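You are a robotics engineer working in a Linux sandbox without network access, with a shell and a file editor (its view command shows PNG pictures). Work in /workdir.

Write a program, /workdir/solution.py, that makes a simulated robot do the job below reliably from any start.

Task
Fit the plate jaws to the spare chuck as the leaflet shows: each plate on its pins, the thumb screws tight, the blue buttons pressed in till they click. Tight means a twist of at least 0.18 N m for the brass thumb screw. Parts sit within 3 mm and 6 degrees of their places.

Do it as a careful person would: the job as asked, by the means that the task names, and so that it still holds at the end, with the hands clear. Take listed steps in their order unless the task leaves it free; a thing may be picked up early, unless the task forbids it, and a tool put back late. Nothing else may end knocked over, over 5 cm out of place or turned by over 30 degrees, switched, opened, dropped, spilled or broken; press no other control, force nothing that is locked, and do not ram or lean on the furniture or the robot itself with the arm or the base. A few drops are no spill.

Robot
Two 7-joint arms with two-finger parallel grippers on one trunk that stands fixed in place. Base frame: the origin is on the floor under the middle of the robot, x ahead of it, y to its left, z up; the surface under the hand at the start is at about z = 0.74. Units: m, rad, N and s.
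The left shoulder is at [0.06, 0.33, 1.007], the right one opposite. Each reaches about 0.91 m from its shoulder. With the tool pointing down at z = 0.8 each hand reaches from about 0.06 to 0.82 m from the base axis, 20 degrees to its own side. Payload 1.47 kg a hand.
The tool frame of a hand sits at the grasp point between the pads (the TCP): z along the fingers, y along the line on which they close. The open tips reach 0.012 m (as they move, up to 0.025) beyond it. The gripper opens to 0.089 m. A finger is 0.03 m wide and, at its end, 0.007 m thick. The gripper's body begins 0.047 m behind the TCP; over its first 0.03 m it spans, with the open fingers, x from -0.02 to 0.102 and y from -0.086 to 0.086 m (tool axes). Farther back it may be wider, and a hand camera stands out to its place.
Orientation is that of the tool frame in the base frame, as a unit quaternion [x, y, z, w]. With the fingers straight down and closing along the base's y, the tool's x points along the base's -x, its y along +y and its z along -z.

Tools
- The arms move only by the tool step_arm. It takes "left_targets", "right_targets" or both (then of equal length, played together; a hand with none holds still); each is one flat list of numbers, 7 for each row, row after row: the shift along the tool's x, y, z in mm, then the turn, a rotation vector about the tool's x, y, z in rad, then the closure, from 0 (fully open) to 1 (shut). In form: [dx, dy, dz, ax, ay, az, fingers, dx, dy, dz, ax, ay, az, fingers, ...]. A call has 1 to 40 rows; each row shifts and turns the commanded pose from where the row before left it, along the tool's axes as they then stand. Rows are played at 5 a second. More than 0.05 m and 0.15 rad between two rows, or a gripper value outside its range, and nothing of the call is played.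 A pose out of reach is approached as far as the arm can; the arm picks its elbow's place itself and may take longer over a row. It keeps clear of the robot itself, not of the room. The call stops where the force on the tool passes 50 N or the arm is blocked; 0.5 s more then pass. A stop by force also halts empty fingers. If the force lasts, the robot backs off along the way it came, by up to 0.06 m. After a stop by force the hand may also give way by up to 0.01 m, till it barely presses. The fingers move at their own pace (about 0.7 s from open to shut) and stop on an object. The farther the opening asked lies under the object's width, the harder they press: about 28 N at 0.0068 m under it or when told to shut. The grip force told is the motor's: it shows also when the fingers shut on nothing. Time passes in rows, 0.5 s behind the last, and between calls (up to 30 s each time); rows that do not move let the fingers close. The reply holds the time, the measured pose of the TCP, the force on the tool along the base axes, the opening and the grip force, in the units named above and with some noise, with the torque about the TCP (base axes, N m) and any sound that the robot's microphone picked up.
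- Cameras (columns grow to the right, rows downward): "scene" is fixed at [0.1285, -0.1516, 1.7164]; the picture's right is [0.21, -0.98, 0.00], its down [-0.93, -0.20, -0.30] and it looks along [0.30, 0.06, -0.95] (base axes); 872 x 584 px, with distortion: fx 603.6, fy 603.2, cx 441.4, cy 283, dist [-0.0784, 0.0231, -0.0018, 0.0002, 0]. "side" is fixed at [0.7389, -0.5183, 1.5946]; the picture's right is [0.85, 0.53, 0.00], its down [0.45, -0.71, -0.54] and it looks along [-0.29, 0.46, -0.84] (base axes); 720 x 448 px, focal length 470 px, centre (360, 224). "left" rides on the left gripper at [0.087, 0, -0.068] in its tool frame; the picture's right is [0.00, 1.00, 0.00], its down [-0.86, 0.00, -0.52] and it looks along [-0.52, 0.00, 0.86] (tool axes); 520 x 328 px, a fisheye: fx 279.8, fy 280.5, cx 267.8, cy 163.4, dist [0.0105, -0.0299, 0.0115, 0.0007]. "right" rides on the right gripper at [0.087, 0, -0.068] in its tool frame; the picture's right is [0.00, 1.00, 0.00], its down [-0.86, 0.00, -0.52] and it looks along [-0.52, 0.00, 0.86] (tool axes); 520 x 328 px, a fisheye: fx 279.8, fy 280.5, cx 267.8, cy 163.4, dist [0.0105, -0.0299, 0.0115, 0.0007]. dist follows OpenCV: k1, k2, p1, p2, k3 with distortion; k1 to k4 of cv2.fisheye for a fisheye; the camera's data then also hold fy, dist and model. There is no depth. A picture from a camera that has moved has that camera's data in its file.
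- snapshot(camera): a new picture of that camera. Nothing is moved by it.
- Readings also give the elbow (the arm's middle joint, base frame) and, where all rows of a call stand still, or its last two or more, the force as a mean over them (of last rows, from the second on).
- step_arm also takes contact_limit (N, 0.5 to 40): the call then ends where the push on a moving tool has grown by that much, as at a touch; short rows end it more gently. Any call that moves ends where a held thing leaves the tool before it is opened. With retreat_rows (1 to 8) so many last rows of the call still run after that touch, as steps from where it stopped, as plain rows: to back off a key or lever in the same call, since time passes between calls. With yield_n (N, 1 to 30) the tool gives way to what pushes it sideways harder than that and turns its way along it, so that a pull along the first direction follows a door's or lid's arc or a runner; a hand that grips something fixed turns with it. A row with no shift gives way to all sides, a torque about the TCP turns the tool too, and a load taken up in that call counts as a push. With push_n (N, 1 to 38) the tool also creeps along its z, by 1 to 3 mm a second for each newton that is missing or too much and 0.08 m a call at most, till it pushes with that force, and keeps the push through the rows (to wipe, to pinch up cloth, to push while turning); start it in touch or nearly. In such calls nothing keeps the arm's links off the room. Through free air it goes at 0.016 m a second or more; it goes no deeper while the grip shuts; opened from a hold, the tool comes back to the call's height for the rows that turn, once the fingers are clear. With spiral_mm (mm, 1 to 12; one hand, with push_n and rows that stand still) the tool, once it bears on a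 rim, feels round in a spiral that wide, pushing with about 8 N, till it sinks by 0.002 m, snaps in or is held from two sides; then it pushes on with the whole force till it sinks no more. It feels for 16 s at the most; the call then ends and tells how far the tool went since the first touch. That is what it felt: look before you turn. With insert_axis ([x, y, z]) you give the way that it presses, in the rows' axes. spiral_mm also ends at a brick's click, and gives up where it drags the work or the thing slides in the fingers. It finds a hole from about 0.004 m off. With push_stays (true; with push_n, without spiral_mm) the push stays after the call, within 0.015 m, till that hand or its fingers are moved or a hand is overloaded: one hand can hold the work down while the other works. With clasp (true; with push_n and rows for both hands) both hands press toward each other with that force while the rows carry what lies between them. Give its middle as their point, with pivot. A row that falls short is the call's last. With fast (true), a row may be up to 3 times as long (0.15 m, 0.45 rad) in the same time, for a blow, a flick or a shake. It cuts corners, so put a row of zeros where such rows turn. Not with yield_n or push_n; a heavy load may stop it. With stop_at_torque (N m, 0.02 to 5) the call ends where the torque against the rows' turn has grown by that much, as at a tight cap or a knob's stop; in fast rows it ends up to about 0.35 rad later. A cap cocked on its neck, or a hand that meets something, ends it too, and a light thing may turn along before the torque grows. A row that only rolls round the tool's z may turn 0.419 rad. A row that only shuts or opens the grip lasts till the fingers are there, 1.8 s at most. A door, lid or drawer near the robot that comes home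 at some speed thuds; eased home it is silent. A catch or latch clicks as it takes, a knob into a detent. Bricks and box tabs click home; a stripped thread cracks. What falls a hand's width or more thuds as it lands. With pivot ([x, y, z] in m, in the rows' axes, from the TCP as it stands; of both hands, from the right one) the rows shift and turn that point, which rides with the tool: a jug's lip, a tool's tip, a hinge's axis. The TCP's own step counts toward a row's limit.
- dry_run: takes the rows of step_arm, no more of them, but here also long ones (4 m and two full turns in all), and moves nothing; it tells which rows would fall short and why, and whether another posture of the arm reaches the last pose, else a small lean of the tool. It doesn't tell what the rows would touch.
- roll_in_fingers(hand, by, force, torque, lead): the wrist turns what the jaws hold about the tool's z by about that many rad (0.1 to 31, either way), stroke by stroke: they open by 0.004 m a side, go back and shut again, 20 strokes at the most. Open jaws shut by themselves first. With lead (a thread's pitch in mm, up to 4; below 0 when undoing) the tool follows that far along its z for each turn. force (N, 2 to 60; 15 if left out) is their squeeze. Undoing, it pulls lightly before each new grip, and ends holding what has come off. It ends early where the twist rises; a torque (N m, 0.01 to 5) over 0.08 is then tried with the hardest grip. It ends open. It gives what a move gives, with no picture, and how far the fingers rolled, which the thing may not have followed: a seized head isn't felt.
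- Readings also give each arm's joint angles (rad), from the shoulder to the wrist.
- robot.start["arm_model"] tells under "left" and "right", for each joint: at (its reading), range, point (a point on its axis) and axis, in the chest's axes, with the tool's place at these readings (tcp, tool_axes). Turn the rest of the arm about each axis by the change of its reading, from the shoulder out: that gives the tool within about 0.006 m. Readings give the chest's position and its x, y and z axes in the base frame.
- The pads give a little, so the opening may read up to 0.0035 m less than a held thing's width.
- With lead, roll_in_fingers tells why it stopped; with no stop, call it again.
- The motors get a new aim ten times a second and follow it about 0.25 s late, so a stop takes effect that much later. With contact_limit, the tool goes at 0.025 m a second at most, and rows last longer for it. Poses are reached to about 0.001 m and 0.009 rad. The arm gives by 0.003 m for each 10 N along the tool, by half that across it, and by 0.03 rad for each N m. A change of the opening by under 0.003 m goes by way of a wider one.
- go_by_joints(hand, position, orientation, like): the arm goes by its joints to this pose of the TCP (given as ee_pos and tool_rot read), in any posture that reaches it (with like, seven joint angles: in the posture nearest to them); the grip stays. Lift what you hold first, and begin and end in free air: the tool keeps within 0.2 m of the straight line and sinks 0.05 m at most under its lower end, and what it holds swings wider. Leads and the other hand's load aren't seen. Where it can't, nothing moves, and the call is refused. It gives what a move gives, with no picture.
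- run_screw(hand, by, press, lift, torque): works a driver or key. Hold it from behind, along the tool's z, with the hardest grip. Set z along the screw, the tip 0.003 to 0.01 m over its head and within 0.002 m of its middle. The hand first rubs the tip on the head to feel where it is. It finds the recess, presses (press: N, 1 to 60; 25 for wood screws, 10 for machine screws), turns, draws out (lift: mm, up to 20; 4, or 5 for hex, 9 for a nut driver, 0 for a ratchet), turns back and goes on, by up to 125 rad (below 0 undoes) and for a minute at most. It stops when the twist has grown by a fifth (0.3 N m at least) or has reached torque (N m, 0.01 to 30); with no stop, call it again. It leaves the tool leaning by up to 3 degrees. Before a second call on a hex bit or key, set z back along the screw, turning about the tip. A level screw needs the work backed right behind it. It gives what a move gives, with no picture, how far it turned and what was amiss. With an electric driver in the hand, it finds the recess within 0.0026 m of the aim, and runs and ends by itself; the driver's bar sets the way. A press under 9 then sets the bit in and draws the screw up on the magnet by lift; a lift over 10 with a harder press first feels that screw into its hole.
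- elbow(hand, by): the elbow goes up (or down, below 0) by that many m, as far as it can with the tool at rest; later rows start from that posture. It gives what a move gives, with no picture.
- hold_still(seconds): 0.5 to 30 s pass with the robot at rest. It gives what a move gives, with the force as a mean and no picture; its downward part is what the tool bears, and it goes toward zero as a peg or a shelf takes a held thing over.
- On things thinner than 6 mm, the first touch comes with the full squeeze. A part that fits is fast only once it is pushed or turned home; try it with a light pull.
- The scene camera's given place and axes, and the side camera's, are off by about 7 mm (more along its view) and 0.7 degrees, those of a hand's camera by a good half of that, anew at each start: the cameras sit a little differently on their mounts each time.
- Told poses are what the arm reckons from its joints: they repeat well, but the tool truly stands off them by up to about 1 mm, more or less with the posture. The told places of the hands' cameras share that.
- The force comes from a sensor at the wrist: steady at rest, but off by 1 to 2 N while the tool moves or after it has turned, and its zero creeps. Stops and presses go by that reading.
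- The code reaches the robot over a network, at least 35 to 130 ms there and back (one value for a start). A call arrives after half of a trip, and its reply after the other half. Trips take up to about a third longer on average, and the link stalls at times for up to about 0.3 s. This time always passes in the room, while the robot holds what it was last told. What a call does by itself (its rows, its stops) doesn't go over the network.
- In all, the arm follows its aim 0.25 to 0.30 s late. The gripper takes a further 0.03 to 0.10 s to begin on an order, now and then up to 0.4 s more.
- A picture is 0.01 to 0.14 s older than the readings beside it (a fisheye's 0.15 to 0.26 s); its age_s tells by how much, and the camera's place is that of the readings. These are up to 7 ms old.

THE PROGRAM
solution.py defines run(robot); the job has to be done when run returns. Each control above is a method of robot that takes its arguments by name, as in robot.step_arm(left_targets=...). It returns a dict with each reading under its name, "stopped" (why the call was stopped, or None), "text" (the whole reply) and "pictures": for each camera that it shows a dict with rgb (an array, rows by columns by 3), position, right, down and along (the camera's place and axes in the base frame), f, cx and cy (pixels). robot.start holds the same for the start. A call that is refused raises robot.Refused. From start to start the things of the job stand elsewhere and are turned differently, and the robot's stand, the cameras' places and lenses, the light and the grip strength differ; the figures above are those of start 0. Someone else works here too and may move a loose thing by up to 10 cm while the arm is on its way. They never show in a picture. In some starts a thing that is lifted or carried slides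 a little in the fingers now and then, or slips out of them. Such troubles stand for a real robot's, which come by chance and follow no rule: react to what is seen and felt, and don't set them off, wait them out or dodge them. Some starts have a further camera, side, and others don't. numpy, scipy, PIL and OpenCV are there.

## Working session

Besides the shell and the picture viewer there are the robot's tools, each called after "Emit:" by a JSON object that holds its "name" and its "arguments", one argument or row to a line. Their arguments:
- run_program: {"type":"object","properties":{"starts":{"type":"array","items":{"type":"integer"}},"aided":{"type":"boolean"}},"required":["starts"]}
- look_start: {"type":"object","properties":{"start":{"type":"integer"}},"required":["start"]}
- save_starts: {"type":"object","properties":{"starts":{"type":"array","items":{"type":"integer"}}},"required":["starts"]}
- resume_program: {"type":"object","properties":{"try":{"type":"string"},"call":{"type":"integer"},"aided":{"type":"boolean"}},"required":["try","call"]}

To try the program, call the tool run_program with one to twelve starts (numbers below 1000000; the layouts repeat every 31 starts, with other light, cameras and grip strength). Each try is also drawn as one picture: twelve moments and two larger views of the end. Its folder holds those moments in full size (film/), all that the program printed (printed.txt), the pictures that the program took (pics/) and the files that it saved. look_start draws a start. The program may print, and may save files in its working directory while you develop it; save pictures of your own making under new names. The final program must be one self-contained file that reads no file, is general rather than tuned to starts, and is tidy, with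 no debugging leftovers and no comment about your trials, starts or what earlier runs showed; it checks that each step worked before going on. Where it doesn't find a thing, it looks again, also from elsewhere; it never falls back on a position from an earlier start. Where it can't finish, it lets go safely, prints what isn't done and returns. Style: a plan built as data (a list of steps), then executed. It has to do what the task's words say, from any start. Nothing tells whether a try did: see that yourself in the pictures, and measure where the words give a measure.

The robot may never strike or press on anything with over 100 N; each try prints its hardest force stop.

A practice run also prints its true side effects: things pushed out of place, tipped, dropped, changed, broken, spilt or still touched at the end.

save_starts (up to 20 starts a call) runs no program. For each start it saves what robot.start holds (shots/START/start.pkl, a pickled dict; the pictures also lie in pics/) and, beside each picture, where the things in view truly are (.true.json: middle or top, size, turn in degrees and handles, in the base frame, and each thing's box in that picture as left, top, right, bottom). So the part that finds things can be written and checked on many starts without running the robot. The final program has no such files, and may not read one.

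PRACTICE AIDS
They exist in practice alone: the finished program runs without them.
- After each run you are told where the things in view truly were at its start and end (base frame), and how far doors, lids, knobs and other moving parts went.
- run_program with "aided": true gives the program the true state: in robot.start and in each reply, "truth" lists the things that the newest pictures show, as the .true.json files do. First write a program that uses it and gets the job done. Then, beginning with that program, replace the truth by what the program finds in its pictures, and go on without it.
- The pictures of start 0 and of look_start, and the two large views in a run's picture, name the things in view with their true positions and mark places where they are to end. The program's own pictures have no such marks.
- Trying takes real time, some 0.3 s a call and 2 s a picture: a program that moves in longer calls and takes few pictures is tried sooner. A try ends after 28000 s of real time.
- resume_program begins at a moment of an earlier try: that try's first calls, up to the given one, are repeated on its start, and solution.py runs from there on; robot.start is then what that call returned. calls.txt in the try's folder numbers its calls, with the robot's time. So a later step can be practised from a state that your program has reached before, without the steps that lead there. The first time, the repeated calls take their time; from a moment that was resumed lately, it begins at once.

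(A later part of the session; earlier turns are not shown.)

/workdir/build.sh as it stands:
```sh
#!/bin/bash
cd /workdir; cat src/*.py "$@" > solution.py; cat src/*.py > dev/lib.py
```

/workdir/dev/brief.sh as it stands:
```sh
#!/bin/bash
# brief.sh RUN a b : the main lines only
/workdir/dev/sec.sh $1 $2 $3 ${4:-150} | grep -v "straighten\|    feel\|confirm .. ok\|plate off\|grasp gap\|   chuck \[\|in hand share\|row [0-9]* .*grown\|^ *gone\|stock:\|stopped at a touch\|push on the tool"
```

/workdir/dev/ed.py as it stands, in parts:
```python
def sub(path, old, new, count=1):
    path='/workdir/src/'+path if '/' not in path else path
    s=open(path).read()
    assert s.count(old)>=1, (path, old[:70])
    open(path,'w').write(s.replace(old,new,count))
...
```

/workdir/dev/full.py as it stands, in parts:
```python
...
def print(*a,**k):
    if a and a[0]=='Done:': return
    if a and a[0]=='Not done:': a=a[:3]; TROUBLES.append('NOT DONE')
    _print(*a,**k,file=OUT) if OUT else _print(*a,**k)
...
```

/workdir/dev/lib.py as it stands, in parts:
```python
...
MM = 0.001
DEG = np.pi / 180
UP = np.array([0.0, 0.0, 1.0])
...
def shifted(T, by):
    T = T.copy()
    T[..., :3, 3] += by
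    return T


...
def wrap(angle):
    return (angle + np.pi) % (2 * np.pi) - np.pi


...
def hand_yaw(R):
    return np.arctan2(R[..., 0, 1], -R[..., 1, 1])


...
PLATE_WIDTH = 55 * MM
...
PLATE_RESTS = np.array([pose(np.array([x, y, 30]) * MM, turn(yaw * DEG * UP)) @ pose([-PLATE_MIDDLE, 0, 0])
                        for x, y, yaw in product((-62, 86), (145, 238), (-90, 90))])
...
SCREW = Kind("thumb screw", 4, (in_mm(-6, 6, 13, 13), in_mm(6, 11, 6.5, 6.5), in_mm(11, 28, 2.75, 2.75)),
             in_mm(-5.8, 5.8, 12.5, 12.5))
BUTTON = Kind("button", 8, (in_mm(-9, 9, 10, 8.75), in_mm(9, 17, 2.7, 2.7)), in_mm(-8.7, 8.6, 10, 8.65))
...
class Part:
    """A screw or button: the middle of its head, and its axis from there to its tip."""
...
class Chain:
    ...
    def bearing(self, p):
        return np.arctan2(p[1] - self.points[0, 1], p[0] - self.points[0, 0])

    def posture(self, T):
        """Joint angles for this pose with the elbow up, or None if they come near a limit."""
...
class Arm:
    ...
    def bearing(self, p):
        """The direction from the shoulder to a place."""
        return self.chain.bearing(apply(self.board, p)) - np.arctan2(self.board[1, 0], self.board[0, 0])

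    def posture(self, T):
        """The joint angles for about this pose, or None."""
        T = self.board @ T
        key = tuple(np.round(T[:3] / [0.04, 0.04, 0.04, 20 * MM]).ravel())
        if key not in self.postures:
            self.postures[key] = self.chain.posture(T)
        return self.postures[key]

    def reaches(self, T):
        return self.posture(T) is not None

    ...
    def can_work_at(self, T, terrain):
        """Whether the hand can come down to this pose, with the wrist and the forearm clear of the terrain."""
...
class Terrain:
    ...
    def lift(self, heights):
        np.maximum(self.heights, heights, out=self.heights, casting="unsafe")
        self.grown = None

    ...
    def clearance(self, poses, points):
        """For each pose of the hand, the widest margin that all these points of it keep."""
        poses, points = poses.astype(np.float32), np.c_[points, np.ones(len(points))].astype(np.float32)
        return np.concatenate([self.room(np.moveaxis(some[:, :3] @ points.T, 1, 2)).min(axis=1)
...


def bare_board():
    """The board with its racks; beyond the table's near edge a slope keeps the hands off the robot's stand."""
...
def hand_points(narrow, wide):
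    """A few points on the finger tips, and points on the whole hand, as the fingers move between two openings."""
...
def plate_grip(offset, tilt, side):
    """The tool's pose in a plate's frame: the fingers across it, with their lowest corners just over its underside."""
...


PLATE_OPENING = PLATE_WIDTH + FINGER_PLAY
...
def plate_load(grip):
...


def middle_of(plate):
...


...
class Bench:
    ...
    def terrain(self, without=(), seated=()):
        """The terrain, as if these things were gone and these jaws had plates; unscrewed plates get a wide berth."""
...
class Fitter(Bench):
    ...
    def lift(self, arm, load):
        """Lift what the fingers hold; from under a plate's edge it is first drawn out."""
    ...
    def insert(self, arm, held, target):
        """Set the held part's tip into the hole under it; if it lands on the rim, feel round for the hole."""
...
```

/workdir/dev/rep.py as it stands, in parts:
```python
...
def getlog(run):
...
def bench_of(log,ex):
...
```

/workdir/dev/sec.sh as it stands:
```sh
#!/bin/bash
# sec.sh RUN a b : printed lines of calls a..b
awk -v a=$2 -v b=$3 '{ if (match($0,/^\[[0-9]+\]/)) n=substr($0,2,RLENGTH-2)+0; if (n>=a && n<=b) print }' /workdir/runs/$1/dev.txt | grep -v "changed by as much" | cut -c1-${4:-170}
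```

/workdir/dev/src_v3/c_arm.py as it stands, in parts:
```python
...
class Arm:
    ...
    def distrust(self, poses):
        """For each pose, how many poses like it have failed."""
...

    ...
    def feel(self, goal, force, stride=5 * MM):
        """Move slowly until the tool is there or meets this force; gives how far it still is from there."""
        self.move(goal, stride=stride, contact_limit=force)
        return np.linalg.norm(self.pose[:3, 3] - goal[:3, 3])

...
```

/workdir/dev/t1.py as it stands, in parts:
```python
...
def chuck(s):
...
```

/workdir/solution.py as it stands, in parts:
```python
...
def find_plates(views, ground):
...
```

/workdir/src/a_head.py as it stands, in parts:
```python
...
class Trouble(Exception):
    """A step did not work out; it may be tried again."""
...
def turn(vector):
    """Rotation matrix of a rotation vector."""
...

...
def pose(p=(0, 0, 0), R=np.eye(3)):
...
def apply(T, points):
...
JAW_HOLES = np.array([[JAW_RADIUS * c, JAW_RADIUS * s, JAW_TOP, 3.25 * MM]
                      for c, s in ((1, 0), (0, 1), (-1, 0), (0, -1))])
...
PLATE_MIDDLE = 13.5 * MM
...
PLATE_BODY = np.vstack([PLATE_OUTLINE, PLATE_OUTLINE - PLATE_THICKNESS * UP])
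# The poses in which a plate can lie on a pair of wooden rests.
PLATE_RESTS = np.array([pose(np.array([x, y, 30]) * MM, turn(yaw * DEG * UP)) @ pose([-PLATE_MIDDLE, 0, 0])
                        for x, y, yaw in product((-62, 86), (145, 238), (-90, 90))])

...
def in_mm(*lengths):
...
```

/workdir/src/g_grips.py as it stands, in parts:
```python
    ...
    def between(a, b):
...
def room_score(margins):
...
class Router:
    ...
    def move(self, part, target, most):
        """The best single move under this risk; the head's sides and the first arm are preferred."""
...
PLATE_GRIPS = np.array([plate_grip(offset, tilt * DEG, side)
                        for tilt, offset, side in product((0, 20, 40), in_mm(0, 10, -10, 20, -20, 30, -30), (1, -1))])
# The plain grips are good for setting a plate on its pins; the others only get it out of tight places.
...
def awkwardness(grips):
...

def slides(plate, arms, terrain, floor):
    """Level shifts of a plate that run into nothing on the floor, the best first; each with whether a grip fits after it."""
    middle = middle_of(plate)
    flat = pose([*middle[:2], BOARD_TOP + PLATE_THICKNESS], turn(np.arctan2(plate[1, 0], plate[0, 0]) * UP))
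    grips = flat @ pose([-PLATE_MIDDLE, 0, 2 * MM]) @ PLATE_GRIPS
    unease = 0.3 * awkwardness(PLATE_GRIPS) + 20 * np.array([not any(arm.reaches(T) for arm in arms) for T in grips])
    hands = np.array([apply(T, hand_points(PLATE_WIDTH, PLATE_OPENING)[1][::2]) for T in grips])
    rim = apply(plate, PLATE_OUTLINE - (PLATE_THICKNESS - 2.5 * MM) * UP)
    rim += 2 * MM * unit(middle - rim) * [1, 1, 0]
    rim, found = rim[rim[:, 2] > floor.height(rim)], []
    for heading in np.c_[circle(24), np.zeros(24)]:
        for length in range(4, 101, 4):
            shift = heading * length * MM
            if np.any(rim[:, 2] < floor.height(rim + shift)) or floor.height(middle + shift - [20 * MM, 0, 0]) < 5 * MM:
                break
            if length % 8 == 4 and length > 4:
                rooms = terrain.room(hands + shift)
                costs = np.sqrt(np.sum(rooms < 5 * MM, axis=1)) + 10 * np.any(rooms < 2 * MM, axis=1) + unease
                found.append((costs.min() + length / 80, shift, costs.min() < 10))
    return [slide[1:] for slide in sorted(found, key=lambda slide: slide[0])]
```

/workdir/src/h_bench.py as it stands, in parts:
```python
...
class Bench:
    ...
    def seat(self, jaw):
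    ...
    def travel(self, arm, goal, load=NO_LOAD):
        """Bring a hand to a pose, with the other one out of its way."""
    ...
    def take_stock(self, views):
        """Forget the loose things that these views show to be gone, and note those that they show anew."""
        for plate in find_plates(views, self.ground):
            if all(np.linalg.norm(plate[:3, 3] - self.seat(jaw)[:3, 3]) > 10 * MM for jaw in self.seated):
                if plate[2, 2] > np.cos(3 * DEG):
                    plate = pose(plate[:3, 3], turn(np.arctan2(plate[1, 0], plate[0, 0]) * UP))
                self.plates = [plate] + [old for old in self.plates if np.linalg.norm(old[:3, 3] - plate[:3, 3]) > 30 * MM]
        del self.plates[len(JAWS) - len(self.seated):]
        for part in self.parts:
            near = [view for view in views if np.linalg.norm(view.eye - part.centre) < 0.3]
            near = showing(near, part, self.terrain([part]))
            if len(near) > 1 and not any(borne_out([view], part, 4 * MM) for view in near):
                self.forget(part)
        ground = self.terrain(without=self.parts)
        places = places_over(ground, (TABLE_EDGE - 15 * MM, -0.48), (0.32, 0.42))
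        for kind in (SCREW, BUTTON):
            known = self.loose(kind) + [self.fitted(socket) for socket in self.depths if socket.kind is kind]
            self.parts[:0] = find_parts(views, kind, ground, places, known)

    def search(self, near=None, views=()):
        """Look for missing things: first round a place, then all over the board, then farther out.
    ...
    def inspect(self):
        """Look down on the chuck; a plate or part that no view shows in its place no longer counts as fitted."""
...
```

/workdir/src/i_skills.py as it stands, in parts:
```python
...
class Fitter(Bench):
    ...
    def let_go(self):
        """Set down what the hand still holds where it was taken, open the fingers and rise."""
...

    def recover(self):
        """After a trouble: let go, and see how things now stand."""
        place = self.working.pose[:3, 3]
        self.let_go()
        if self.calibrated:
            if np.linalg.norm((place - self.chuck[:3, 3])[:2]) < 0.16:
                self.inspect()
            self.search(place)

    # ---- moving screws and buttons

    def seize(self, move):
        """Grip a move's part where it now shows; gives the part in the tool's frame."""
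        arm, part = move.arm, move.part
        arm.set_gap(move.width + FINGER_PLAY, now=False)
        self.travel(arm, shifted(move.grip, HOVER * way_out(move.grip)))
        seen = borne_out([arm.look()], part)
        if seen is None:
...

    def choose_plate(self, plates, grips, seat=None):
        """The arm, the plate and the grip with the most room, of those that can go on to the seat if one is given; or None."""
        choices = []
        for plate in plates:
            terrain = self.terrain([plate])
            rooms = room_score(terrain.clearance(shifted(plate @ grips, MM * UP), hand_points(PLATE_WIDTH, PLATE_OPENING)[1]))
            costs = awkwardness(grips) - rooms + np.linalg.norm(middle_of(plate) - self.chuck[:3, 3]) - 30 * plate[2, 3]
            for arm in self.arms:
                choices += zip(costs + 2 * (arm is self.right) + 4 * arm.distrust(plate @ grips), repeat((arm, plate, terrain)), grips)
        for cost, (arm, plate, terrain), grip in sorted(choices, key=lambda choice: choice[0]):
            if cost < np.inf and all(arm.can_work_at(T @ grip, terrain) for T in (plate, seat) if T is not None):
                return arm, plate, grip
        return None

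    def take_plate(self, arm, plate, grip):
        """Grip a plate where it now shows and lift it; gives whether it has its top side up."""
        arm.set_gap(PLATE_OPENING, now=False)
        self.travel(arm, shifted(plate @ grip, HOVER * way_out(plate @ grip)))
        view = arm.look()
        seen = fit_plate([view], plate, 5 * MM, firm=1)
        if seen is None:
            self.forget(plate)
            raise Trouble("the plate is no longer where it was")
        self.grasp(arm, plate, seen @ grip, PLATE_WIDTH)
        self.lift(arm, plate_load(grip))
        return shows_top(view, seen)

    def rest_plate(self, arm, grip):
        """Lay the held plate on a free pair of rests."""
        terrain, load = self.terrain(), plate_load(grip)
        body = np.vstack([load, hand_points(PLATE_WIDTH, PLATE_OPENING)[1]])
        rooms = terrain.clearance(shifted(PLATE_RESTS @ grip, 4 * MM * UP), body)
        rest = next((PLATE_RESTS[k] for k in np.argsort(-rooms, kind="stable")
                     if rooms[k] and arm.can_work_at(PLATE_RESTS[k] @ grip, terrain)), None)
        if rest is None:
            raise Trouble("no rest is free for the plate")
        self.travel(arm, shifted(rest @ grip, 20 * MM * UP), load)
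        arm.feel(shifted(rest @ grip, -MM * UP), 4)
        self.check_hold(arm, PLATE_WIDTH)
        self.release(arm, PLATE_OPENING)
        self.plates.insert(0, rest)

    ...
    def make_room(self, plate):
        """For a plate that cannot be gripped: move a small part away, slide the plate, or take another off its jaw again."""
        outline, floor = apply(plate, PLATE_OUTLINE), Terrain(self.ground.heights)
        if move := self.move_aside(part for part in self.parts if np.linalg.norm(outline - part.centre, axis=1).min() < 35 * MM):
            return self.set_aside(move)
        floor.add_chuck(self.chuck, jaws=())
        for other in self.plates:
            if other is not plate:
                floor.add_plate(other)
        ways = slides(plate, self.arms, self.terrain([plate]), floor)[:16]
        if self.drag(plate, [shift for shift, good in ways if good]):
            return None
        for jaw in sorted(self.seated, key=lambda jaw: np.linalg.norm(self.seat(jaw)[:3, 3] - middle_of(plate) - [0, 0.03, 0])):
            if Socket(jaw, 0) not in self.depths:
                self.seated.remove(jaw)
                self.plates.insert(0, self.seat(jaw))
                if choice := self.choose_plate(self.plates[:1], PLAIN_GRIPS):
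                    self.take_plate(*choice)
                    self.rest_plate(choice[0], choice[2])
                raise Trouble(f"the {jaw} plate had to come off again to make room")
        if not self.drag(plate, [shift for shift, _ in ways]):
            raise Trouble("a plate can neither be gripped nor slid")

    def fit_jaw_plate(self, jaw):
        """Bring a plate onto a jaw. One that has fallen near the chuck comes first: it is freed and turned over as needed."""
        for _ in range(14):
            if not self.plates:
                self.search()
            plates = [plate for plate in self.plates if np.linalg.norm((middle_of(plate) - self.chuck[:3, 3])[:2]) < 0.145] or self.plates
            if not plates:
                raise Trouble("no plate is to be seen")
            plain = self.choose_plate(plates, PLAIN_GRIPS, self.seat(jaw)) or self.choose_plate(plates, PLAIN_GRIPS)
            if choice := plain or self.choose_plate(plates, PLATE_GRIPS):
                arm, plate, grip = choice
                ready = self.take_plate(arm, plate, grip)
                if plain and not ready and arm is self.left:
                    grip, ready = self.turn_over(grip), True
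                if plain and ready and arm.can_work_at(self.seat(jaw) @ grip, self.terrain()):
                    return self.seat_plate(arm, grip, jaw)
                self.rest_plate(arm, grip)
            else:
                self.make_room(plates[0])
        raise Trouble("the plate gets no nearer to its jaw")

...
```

```bash
cd /workdir && for s in 11 14 30; do echo == $s; dev/brief.sh 036_start$s 0 999 150 | grep -v "  new \|    true" | sed -n 1,50p; done
```

```text
== 11
[2] OK find the board t 7
[35] OK find the plates, screws and buttons t 54
[35]   carry bu[ 151.3 -130.7   29.1] lean 0 h -180 | left w20 risk 14.1 bend -40 x -16 d -1.5 yaw 0 tilt 39 roll 0 -> bu[ -47.6 -135.1   36.8] lean 0
[47]   carry bu[-47.9  92.   29.1] lean 0 h -180 | right w20 risk 8.7 bend 0 x 0 d 5.5 yaw 105 tilt 0 roll 0 -> bu[  60.4 -150.    46.1] lean 0 h -180
[61] OK stand awkward screws and buttons in the racks t 127
[61]   take plate left [-62. 144.  30.] tilt 0 yaw -90 offset 0 tilt 0 yaw 0 t 90.2
[69]   seat_plate  t 142
[82] OK set a plate on the pins of the right jaw t 158
[82]   take plate left [ 86. 145.  30.] tilt 0 yaw -90 offset 0 tilt 0 yaw 0 t 157.5
[87]   seat_plate  t 166
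[100] OK set a plate on the pins of the left jaw t 185
[100]   take plate left [-62. 238.  30.] tilt 0 yaw -90 offset 0 tilt 0 yaw 0 t 185.2
[105]   seat_plate  t 198
[118] OK set a plate on the pins of the far jaw t 214
[118]   take plate left [ 86. 238.  30.] tilt 0 yaw -90 offset 0 tilt 0 yaw 0 t 214.5
[125]   seat_plate  t 227
[129]        HEARD thud
[131] DROPPED 11 near (6, 0, 18) [68. -0. 77.] t1 y0.0 | [-88.   2.  17.] t180 y-2.0 | [ -0. -68.  77.] t1 y-90.0 | [ 1. 68. 77.] t1 y90.0
[131] TROUBLE set a plate on the pins of the near jaw: test drop t 238
[136]   inspect True
        plate [-88.   1.  21.] tilt 0 yaw -2
[142] OK look again t 257
[142]   make_room [-88.   1.  21.] tilt 0 yaw -2 t 257
[142]   carry bu[-149.1   19.9   17.2] lean 0 h -180 | right w20 risk 9.6 bend -30 x -8 d 5.5 yaw 0 tilt 29 roll 0 -> bu[ 118.4 -150.    46.1] lean 0 
[158]   make_room [-88.   1.  21.] tilt 0 yaw -2 t 286
[158]   drag []
[158]   take plate left [ 0. 67. 82.] tilt 0 yaw 90 offset 0 tilt 0 yaw 180 t 261.7
[164]   rest_plate  t 301
[168] TROUBLE set a plate on the pins of the near jaw: the left plate had to come off again to make room t 312
[172]   inspect True
[172] OK look again t 316
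[172]   make_room [-88.   1.  21.] tilt 0 yaw -2 t 316
[172]   drag [array([-26.,  45.]), array([-30.,  52.]), array([-22.,  38.])]
        plate [-111.   44.   23.] tilt 0 yaw -1
[183]   take plate left [-111.   44.   23.] tilt 0 yaw -1 offset 10 tilt 0 yaw 89 t 337.6
[188]     FLIPPED
[188]   turn_over  t 351
[200]   seat_plate  t 383
[213] OK set a plate on the pins of the left jaw t 400
[213]   take plate right [-60. 143.  31.] tilt 0 yaw -90 offset 0 tilt 40 yaw -0 t 382.6
[219]   rest_plate  t 415
[223]   take plate left [-62. 145.  30.] tilt 0 yaw -90 offset -30 tilt 0 yaw 0 t 403.3
[231]   rest_plate  t 441
[235]   take plate left [ 86. 238.  30.] tilt 0 yaw -90 offset 0 tilt 0 yaw 0 t 448.1
[242]   seat_plate  t 459
[267] OK set a plate on the pins of the near jaw t 487
[269]   inspect True
[269] OK look the work over t 491
[270] OK take the hands clear t 495
== 14
[2] OK find the board t 6
[31] OK find the plates, screws and buttons t 51
[31]   carry bu[-167.6 -119.6    8.9] lean 83 h 20 | right w20 risk 18.8 bend 90 x 4 d 3.5 yaw 20 tilt -6 roll 0 -> bu[  89.  -232.    44.9] lean 90 h
[47]   carry bu[  89.3 -231.6   43.7] lean 90 h 89 | right w20 risk 15.7 bend 40 x -4 d -3.5 yaw 89 tilt 50 roll 0 -> bu[ 118.4 -220.    46.1] lean 0 
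[63]   carry bu[-96.9   8.8  29. ] lean 0 h -180 | right w20 risk 8.7 bend 0 x 8 d 5.5 yaw 15 tilt 0 roll 0 -> bu[ -47.6 -135.1   36.8] lean 0 h -180 
[75] OK stand awkward screws and buttons in the racks t 153
[75]   take plate left [-62. 144.  30.] tilt 0 yaw -90 offset 0 tilt 0 yaw -0 t 62.9
[83]   seat_plate  t 168
[87]        HEARD thud
[89] DROPPED 14 right (8, 0, 18) [  1. -95.  25.] t163 y90.0
[89] TROUBLE set a plate on the pins of the right jaw: test drop t 178
[94]     chuck NOT LOCATED
[94]   inspect True
        plate [  1. -93.  30.] tilt 17 yaw 90
[100] OK look again t 197
[100]   make_room [  1. -93.  30.] tilt 17 yaw 90 t 197
[100]   carry bu[ -47.6 -135.1   33.6] lean 0 h -180 | right w20 risk 9.2 bend 0 x 8 d 5.5 yaw 30 tilt 0 roll 0 -> bu[ -47.6 -187.1   36.8] lean 0 h -
[115]   make_room [  1. -93.  30.] tilt 17 yaw 90 t 220
[115]   carry bu[ 80.4 -92.   28.8] lean 0 h -180 | right w20 risk 9.2 bend 0 x -8 d 5.5 yaw 0 tilt 0 roll 0 -> bu[  60.4 -220.    46.1] lean 0 h -180
[127]   make_room [  1. -93.  30.] tilt 17 yaw 90 t 236
[127]   drag [array([-97.,  26.]), array([89., 24.]), array([-89.,  24.])]
        plate [-84. -69.  22.] tilt 0 yaw 90
[138]   take plate left [-84. -69.  22.] tilt 0 yaw 90 offset 10 tilt 0 yaw -180 t 204.7
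[146]     FLIPPED
[146]   turn_over  t 279
[159]   seat_plate  t 317
[173] OK set a plate on the pins of the right jaw t 341
[173]   take plate left [ 86. 145.  30.] tilt 0 yaw -90 offset 0 tilt 0 yaw 0 t 341.2
[178]   seat_plate  t 355
[191] OK set a plate on the pins of the left jaw t 373
[191]   take plate left [-62. 236.  30.] tilt 0 yaw -90 offset 0 tilt 0 yaw -0 t 373.0
[196]   seat_plate  t 385
[209] OK set a plate on the pins of the far jaw t 404
[209]   take plate left [ 86. 237.  30.] tilt 0 yaw -90 offset 0 tilt 0 yaw -0 t 403.5
[214]   seat_plate  t 414
[243] OK set a plate on the pins of the near jaw t 447
[245]   inspect True
[245] OK look the work over t 451
[246] OK take the hands clear t 456
== 30
[2] OK find the board t 6
        plate [-70.  -2.  69.] tilt 0 yaw -173
[33] OK find the plates, screws and buttons t 51
[33] OK stand awkward screws and buttons in the racks t 51
[33]   take plate right [-70.  -2.  69.] tilt 0 yaw -173 offset -30 tilt 40 yaw 97 t 34.6
[36]     plate None
[36] TROUBLE set a plate on the pins of the right jaw: the plate is no longer where it was t 70
[39]     chuck NOT LOCATED
[39]   inspect True
[45] OK look again t 87
[45]   take plate left [-62. 144.  31.] tilt 0 yaw -90 offset 0 tilt 0 yaw -0 t 65.0
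[53]   seat_plate  t 103
[59] DROPPED 30 right (-130, 10, 25) [  8. 100.  17.] t180 y96.0
[59] TROUBLE set a plate on the pins of the right jaw: test drop t 113
[66]     chuck NOT LOCATED
[66]   inspect True
        plate [  8. 101.  22.] tilt 0 yaw 96
[72] OK look again t 132
[72]   make_room [  8. 101.  22.] tilt 0 yaw 96 t 132
[72]   drag [array([-97., -26.]), array([-73., -20.]), array([-81., -22.])]
        plate [-86.  73.  22.] tilt 0 yaw 94
[82]   take plate left [-86.  73.  22.] tilt 0 yaw 94 offset 10 tilt 0 yaw -176 t 157.5
[89]     FLIPPED
[89]   turn_over  t 171
[102]   seat_plate  t 209
[116] OK set a plate on the pins of the right jaw t 234
[116]   take plate left [ 87. 147.  29.] tilt 0 yaw -92 offset 0 tilt 0 yaw -2 t 233.7
[121]   seat_plate  t 246
[134] OK set a plate on the pins of the left jaw t 265
[134]   take plate left [ 86. 238.  31.] tilt 0 yaw -90 offset 0 tilt 0 yaw 0 t 265.0
[139]   seat_plate  t 278
[152] OK set a plate on the pins of the far jaw t 294
[152]   take plate left [-62. 237.  30.] tilt 0 yaw -90 offset 0 tilt 0 yaw -0 t 294.5
[157]   seat_plate  t 305
[170] OK set a plate on the pins of the near jaw t 323
[172]   inspect True
[172] OK look the work over t 327
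[173] OK take the hands clear t 331
```

```bash
cd /workdir && ./build.sh >/dev/null; cat > dev/t40.py <<'E'
import sys; sys.path.insert(0,'dev')
from rep import *
def state(run,call,seated):
    log,ex=getlog(run); f=bench_of(log,ex); f.ground.lift(bare_board().heights)
    st=[e for e in ex['ev'] if e[1]=='stock' and e[0]<=call][-1]
    f.parts=[Part(SCREW if n.startswith('th') else BUTTON,c,a) for n,c,a in st[2]]; f.plates=list(st[3]); f.seated=set(seated)
    return f
if __name__=='__main__':
  for run,call,seated,off,tilt in (('036_start15',139,['right'],-20,20),('036_start28',139,['right','left'],30,40)):
    f=state(run,call,seated)
    print([ (middle_of(p)*1e3).round() for p in f.plates])
    f.plates=[p for p in f.plates if middle_of(p)[1]>0.135]
    for side in (1,-1):
        grip=plate_grip(off*MM,tilt*DEG,side); terrain=f.terrain()
        T=shifted(PLATE_RESTS@grip,4*MM*UP)
        print(side,terrain.clearance(T,plate_load(grip))*1e3,terrain.clearance(T,hand_points(PLATE_WIDTH,PLATE_OPENING)[1])*1e3,[int(f.left.can_work_at(r@grip,terrain)) for r in PLATE_RESTS])
E
python3 dev/t40.py; sed -n 1,90p src/f_plates.py
```

```text
[array([-38., 109.,  28.]), array([ 86., 237.,  29.]), array([-62., 237.,  30.])]
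1 [8. 8. 0. 0. 8. 8. 0. 0.] [8. 8. 0. 0. 8. 8. 0. 0.] [0, 0, 0, 0, 0, 0, 0, 0]
-1 [8. 8. 0. 0. 8. 8. 0. 0.] [8. 8. 0. 0. 8. 8. 0. 0.] [0, 0, 0, 0, 0, 0, 0, 0]
[array([91., 83., 21.]), array([-63., 238.,  29.])]
1 [8. 8. 0. 0. 8. 8. 8. 8.] [0. 0. 0. 0. 0. 5. 8. 8.] [0, 0, 0, 0, 0, 0, 0, 0]
-1 [8. 8. 0. 0. 8. 8. 8. 8.] [0. 8. 0. 0. 8. 0. 8. 8.] [0, 0, 0, 0, 0, 0, 0, 0]
# ---------------------------------------------------------------- finding plates

def fit_plate(views, guess, within=4 * MM, firm=0.0):
    """The pose of the plate whose holes show near this guess, or None; firm holds its height and tilt."""
    for within in (within, 1.5 * MM):
        matches = [(view, *view.match(holes_of(guess), within, guess[:3, :3])) for view in views]
        matches = [match for match in matches if len(match[1]) >= 2]
        shown = {hole for _, kept, _ in matches for hole in kept}
        if len(shown) < 3 or not shown & {3, 4}:
            return None

        def misses(x):
            holes = holes_of(guess @ nudge(x))[:, :3]
            return np.concatenate([(view.project(holes[kept]) - pixels).ravel() for view, kept, pixels in matches]
                                  + [x[2:5] * (firm + np.array([0, 0.01, 0.01]))])

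        fit = least_squares(misses, np.zeros(6), loss="soft_l1", f_scale=0.3)
        guess = guess @ nudge(fit.x)
    return guess if np.quantile(np.abs(fit.fun), 0.7) < 1.0 else None


def plate_guesses(view):
    """Level poses that put a plate's holes on dots of the picture."""
    guesses = []
    for height in in_mm(12, 22, 30, 42, 60, 82):
        dots = view.hit(view.dots(), height)
        tree = cKDTree(dots)
        for i, j in tree.query_pairs(29 * MM):
            middle, along = (dots[i] + dots[j]) / 2, dots[j] - dots[i]
            if np.linalg.norm(along) > 22 * MM and tree.query(middle)[0] < 2 * MM:
                for side in (-1, 1):
                    guess = pose(middle, turn((np.arctan2(along[1], along[0]) + side * np.pi / 2) * UP))
                    misses = tree.query(holes_of(guess)[:, :3])[0]
                    if misses[3:].min() < 7 * MM:
                        guesses.append((np.minimum(misses, 7 * MM).sum(), guess, view))
    return guesses


def find_plates(views, ground):
    found = []
    for _, guess, view in sorted((guess for view in views for guess in plate_guesses(view)), key=lambda g: g[0]):
        sight = unit(guess[:3, 3] - view.eye)
        if all(np.linalg.norm(np.cross(sight, plate[:3, 3] - view.eye)) > 15 * MM for plate in found):
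            plate = fit_plate([view], guess, 7 * MM)
            if plate is not None and plate[2, 2] > 0.7 and -10 * MM < plate[2, 3] < 120 * MM:
                better = fit_plate(views, plate, 5 * MM)
                plate = plate if better is None else better
                if np.quantile(apply(plate, PLATE_OUTLINE)[:, 2] - ground.height(apply(plate, PLATE_OUTLINE)), 0.15) > 3 * MM:
                    found.append(plate)
    return found


def shows_top(view, plate):
    """Whether this face of a plate has the two dark grooves; its underside has none."""
    angles, aside = np.linspace(-35, 35, 30)[:, None] * DEG, np.linspace(-3, 3, 25) * MM
    depths = []
    for radii in np.add.outer(PLATE_GROOVES, aside):
        points = np.stack(np.broadcast_arrays(radii * np.cos(angles) - JAW_RADIUS, radii * np.sin(angles), 0), axis=-1)
        pixels = view.project(apply(plate, points))
        gray = sample(view.gray, pixels)[view.inside(pixels).all(axis=1) & (sample(view.fingers(), pixels).max(axis=1) == 0)]
        depths += list(1 - gray[:, 8:17].min(axis=1) / (np.minimum(gray[:, :6].max(axis=1), gray[:, -6:].max(axis=1)) + 1))
    return np.median(depths or 0) > 0.055


def register(view, holes):
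    """Correct a view's poses by the known holes that it shows; gives how many those are."""
    for within in (3 * MM, 1.5 * MM):
        kept, pixels = view.match(holes, within)
        if len(kept) < 2:
            return 0

        def change(x):
            about = pose(view.tool[:3, 3])
            return about @ nudge(x) @ inverse(about)

        def misses(x):
            return np.r_[(view.project(holes[kept, :3], change(x) @ view.camera) - pixels).ravel(), x[:3] * 0.15, x[3:] * 0.06]

        correction = change(least_squares(misses, np.zeros(6), loss="soft_l1", f_scale=0.3).x)
        view.camera, view.tool = correction @ view.camera, correction @ view.tool
    return len(kept)
```

```bash
cd /workdir && cat > dev/t41.py <<'E'
import sys; sys.path.insert(0,'dev')
from t40 import *
f=state('036_start15',139,['right']); a=f.left; terrain=f.terrain()
print(a.board[:3,3])
for tilt in (0,20,40):
  for side in (1,-1):
    grip=plate_grip(0,tilt*DEG,side)
    for r in PLATE_RESTS[[0,1,2,3,4,5,6,7]]:
        T=r@grip; q=a.posture(T)
        print(tilt,side,(T[:3,3]*1e3).round(),'yaw %.0f twist %.2f'%(hand_yaw(T)/DEG,wrap(hand_yaw(T)-a.bearing(T[:3,3]))),q,a.reaches(shifted(T,0.07*UP)),a.can_work_at(T,terrain))
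E
python3 dev/t41.py
```

```text
[0.39 0.04 0.74]
0 1 [-62. 145.  43.] yaw 0 twist 0.51 [ 0.52 -0.15  0.    2.84  0.    0.45  0.51] True True
0 1 [-62. 145.  43.] yaw 180 twist -2.63 [ 0.52 -0.15  0.    2.84  0.    0.45 -2.63] True True
0 1 [-62. 238.  43.] yaw 0 twist 0.21 None True False
0 1 [-62. 238.  43.] yaw 180 twist -2.93 None False False
0 1 [ 86. 145.  43.] yaw 0 twist 0.35 [0.35 0.22 0.   2.37 0.   0.55 0.34] True True
0 1 [ 86. 145.  43.] yaw 180 twist -2.80 None False False
0 1 [ 86. 238.  43.] yaw 0 twist 0.13 [0.14 0.17 0.   2.45 0.   0.53 0.13] True True
0 1 [ 86. 238.  43.] yaw 180 twist -3.01 None False False
0 -1 [-62. 145.  43.] yaw -180 twist -2.63 [ 0.52 -0.15  0.    2.84  0.    0.45 -2.63] True True
0 -1 [-62. 145.  43.] yaw 0 twist 0.51 [ 0.52 -0.15  0.    2.84  0.    0.45  0.51] True True
0 -1 [-62. 238.  43.] yaw -180 twist -2.93 None False False
0 -1 [-62. 238.  43.] yaw 0 twist 0.21 None True False
0 -1 [ 86. 145.  43.] yaw -180 twist -2.80 None False False
0 -1 [ 86. 145.  43.] yaw 0 twist 0.35 [0.35 0.22 0.   2.37 0.   0.55 0.34] True True
0 -1 [ 86. 238.  43.] yaw -180 twist -3.01 None False False
0 -1 [ 86. 238.  43.] yaw 0 twist 0.13 [0.14 0.17 0.   2.45 0.   0.53 0.13] True True
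20 1 [-62. 145.  47.] yaw 0 twist 0.51 None False False
20 1 [-62. 145.  47.] yaw 180 twist -2.63 None False False
20 1 [-62. 238.  47.] yaw 0 twist 0.21 None False False
20 1 [-62. 238.  47.] yaw 180 twist -2.93 None False False
20 1 [ 86. 145.  47.] yaw 0 twist 0.35 None True False
20 1 [ 86. 145.  47.] yaw 180 twist -2.80 None False False
20 1 [ 86. 238.  47.] yaw 0 twist 0.13 None True False
20 1 [ 86. 238.  47.] yaw 180 twist -3.01 None False False
20 -1 [-62. 145.  47.] yaw -180 twist -2.63 None False False
20 -1 [-62. 145.  47.] yaw 0 twist 0.51 None False False
20 -1 [-62. 238.  47.] yaw -180 twist -2.93 None False False
20 -1 [-62. 238.  47.] yaw 0 twist 0.21 None False False
20 -1 [ 86. 145.  47.] yaw -180 twist -2.80 None False False
20 -1 [ 86. 145.  47.] yaw 0 twist 0.35 None True False
20 -1 [ 86. 238.  47.] yaw -180 twist -3.01 None False False
20 -1 [ 86. 238.  47.] yaw 0 twist 0.13 None True False
40 1 [-62. 145.  48.] yaw 0 twist 0.51 None False False
40 1 [-62. 145.  48.] yaw 180 twist -2.63 None False False
40 1 [-62. 238.  48.] yaw 0 twist 0.21 None False False
40 1 [-62. 238.  48.] yaw 180 twist -2.93 None False False
40 1 [ 86. 145.  48.] yaw 0 twist 0.35 None False False
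40 1 [ 86. 145.  48.] yaw 180 twist -2.80 None False False
40 1 [ 86. 238.  48.] yaw 0 twist 0.13 None False False
40 1 [ 86. 238.  48.] yaw 180 twist -3.01 None False False
40 -1 [-62. 145.  48.] yaw -180 twist -2.63 None False False
40 -1 [-62. 145.  48.] yaw 0 twist 0.51 None False False
40 -1 [-62. 238.  48.] yaw -180 twist -2.93 None False False
40 -1 [-62. 238.  48.] yaw 0 twist 0.21 None False False
40 -1 [ 86. 145.  48.] yaw -180 twist -2.80 None False False
40 -1 [ 86. 145.  48.] yaw 0 twist 0.35 None False False
40 -1 [ 86. 238.  48.] yaw -180 twist -3.01 None False False
40 -1 [ 86. 238.  48.] yaw 0 twist 0.13 None False False
```

```bash
cd /workdir && cp -r src dev/src_v4 && cat > /tmp/e1.py <<'E'
import sys; sys.path.insert(0,'/workdir/dev')
from ed import *
sub('a_head.py','''# The poses in which a plate can lie on a pair of wooden rests.
PLATE_RESTS = np.array([pose(np.array([x, y, 30]) * MM, turn(yaw * DEG * UP)) @ pose([-PLATE_MIDDLE, 0, 0])
                        for x, y, yaw in product((-62, 86), (145, 238), (-90, 90))])''',
'''# The poses in which a plate can lie on a pair of wooden rests; the first are the easiest to take it from.
PLATE_RESTS = np.array([pose(np.array([x, y, 30]) * MM, turn((yaw + askew) * DEG * UP)) @ pose([-PLATE_MIDDLE, 0, 0])
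                        for askew, x, y, yaw in product((0, 35, -35), (86, -62), (238, 145), (-90, 90))])''')
sub('g_grips.py','in_mm(0, 10, -10, 20, -20, 30, -30)','in_mm(0, 10, -10, 20, -20)')
sub('g_grips.py','''def slides(plate,''','''def free_rest(arm, plate, grip, terrain):
    """A rest, other than where the plate lies, on which this hand has room to lay it; or None."""
    body = np.vstack([plate_load(grip), hand_points(PLATE_WIDTH, PLATE_OPENING)[1]])
    roomy = PLATE_RESTS[terrain.clearance(shifted(PLATE_RESTS @ grip, 4 * MM * UP), body) > 2 * MM]
    return next((rest for rest in roomy if np.linalg.norm(middle_of(rest) - middle_of(plate)) > 30 * MM
                 and arm.can_work_at(rest @ grip, terrain)), None)


def slides(plate,''')
between('i_skills.py','    def choose_plate(','    def take_plate(','''    def choose_plate(self, plates, grips, seat=None):
        """The arm, plate and grip with the most room, of those that can go on to the seat, or else to a rest; or None."""
        choices = []
        for plate in plates:
            terrain = self.terrain([plate])
            rooms = room_score(terrain.clearance(shifted(plate @ grips, MM * UP), hand_points(PLATE_WIDTH, PLATE_OPENING)[1]))
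            costs = awkwardness(grips) - rooms + np.linalg.norm(middle_of(plate) - self.chuck[:3, 3]) - 30 * plate[2, 3]
            for arm in self.arms:
                own = costs + 2 * (arm is self.right) + 4 * arm.distrust(plate @ grips)
                choices += zip(own, repeat((arm, plate, terrain)), grips)
        for cost, (arm, plate, terrain), grip in sorted(choices, key=lambda choice: choice[0]):
            if cost < np.inf and arm.can_work_at(plate @ grip, terrain):
                goal = free_rest(arm, plate, grip, terrain) if seat is None else seat
                if goal is not None and arm.can_work_at(goal @ grip, terrain):
                    return arm, plate, grip
        return None

''')
between('i_skills.py','    def rest_plate(','        if rest is None:','''    def rest_plate(self, arm, plate, grip):
        """Lay the plate that has been taken on a free pair of rests."""
        rest = free_rest(arm, plate, grip, self.terrain())
''')
sub('i_skills.py','self.travel(arm, shifted(rest @ grip, 20 * MM * UP), load)','self.travel(arm, shifted(rest @ grip, 20 * MM * UP), plate_load(grip))')
sub('i_skills.py','self.rest_plate(choice[0], choice[2])','self.rest_plate(*choice)')
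sub('i_skills.py','                self.rest_plate(arm, grip)','                self.rest_plate(arm, plate, grip)')
sub('c_arm.py','''        self.move(goal, stride=stride, contact_limit=force)
''','''        if "left the tool" in (self.move(goal, stride=stride, contact_limit=force)["stopped"] or ""):
            raise Trouble("the thing has slipped out of the fingers")
''')
between('i_skills.py','    def recover(','    # ---- moving screws','''    def recover(self):
        """After a trouble: let go, and see how things now stand."""
        near_chuck = np.linalg.norm((self.working.pose - self.chuck)[:2, 3]) < 0.16
        try:
            self.let_go()
        except Trouble:
            self.let_go()
        place = self.working.pose[:3, 3]
        if self.calibrated:
            if near_chuck:
                self.inspect()
            self.search(place)

''')
sub('h_bench.py','''        for plate in find_plates(views, self.ground):
            if all(np.linalg.norm(plate[:3, 3] - self.seat(jaw)[:3, 3]) > 10 * MM for jaw in self.seated):''',
'''        taken = np.vstack([apply(self.chuck, JAW_HOLES[:, :3]) - 3 * MM * UP, *(self.seat(jaw)[:3, 3] for jaw in self.seated)])
        for plate in find_plates(views, self.ground):
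            if np.linalg.norm(taken - plate[:3, 3], axis=1).min() > 10 * MM:''')
E
python3 /tmp/e1.py && grep -n "left the tool" -r runs/034*/dev.txt | head -3; ./build.sh dev/rec.py dev/full.py && python3 -m pyflakes solution.py | head
```

```text
runs/034_start0/dev.txt:131:[227]       row 24 (left hand): the held thing left the tool HEARD thud
runs/034_start0/dev.txt:132:[227] TROUBLE set a plate on the pins of the left jaw: the left arm was stopped in row 24 (left hand): the held thing left the tool; the commanded pose is now the measured one t 531
runs/034_start38/dev.txt:70:[120]       row 18 (left hand): the held thing left the tool HEARD thud, thud
python3.13: No module named pyflakes
```

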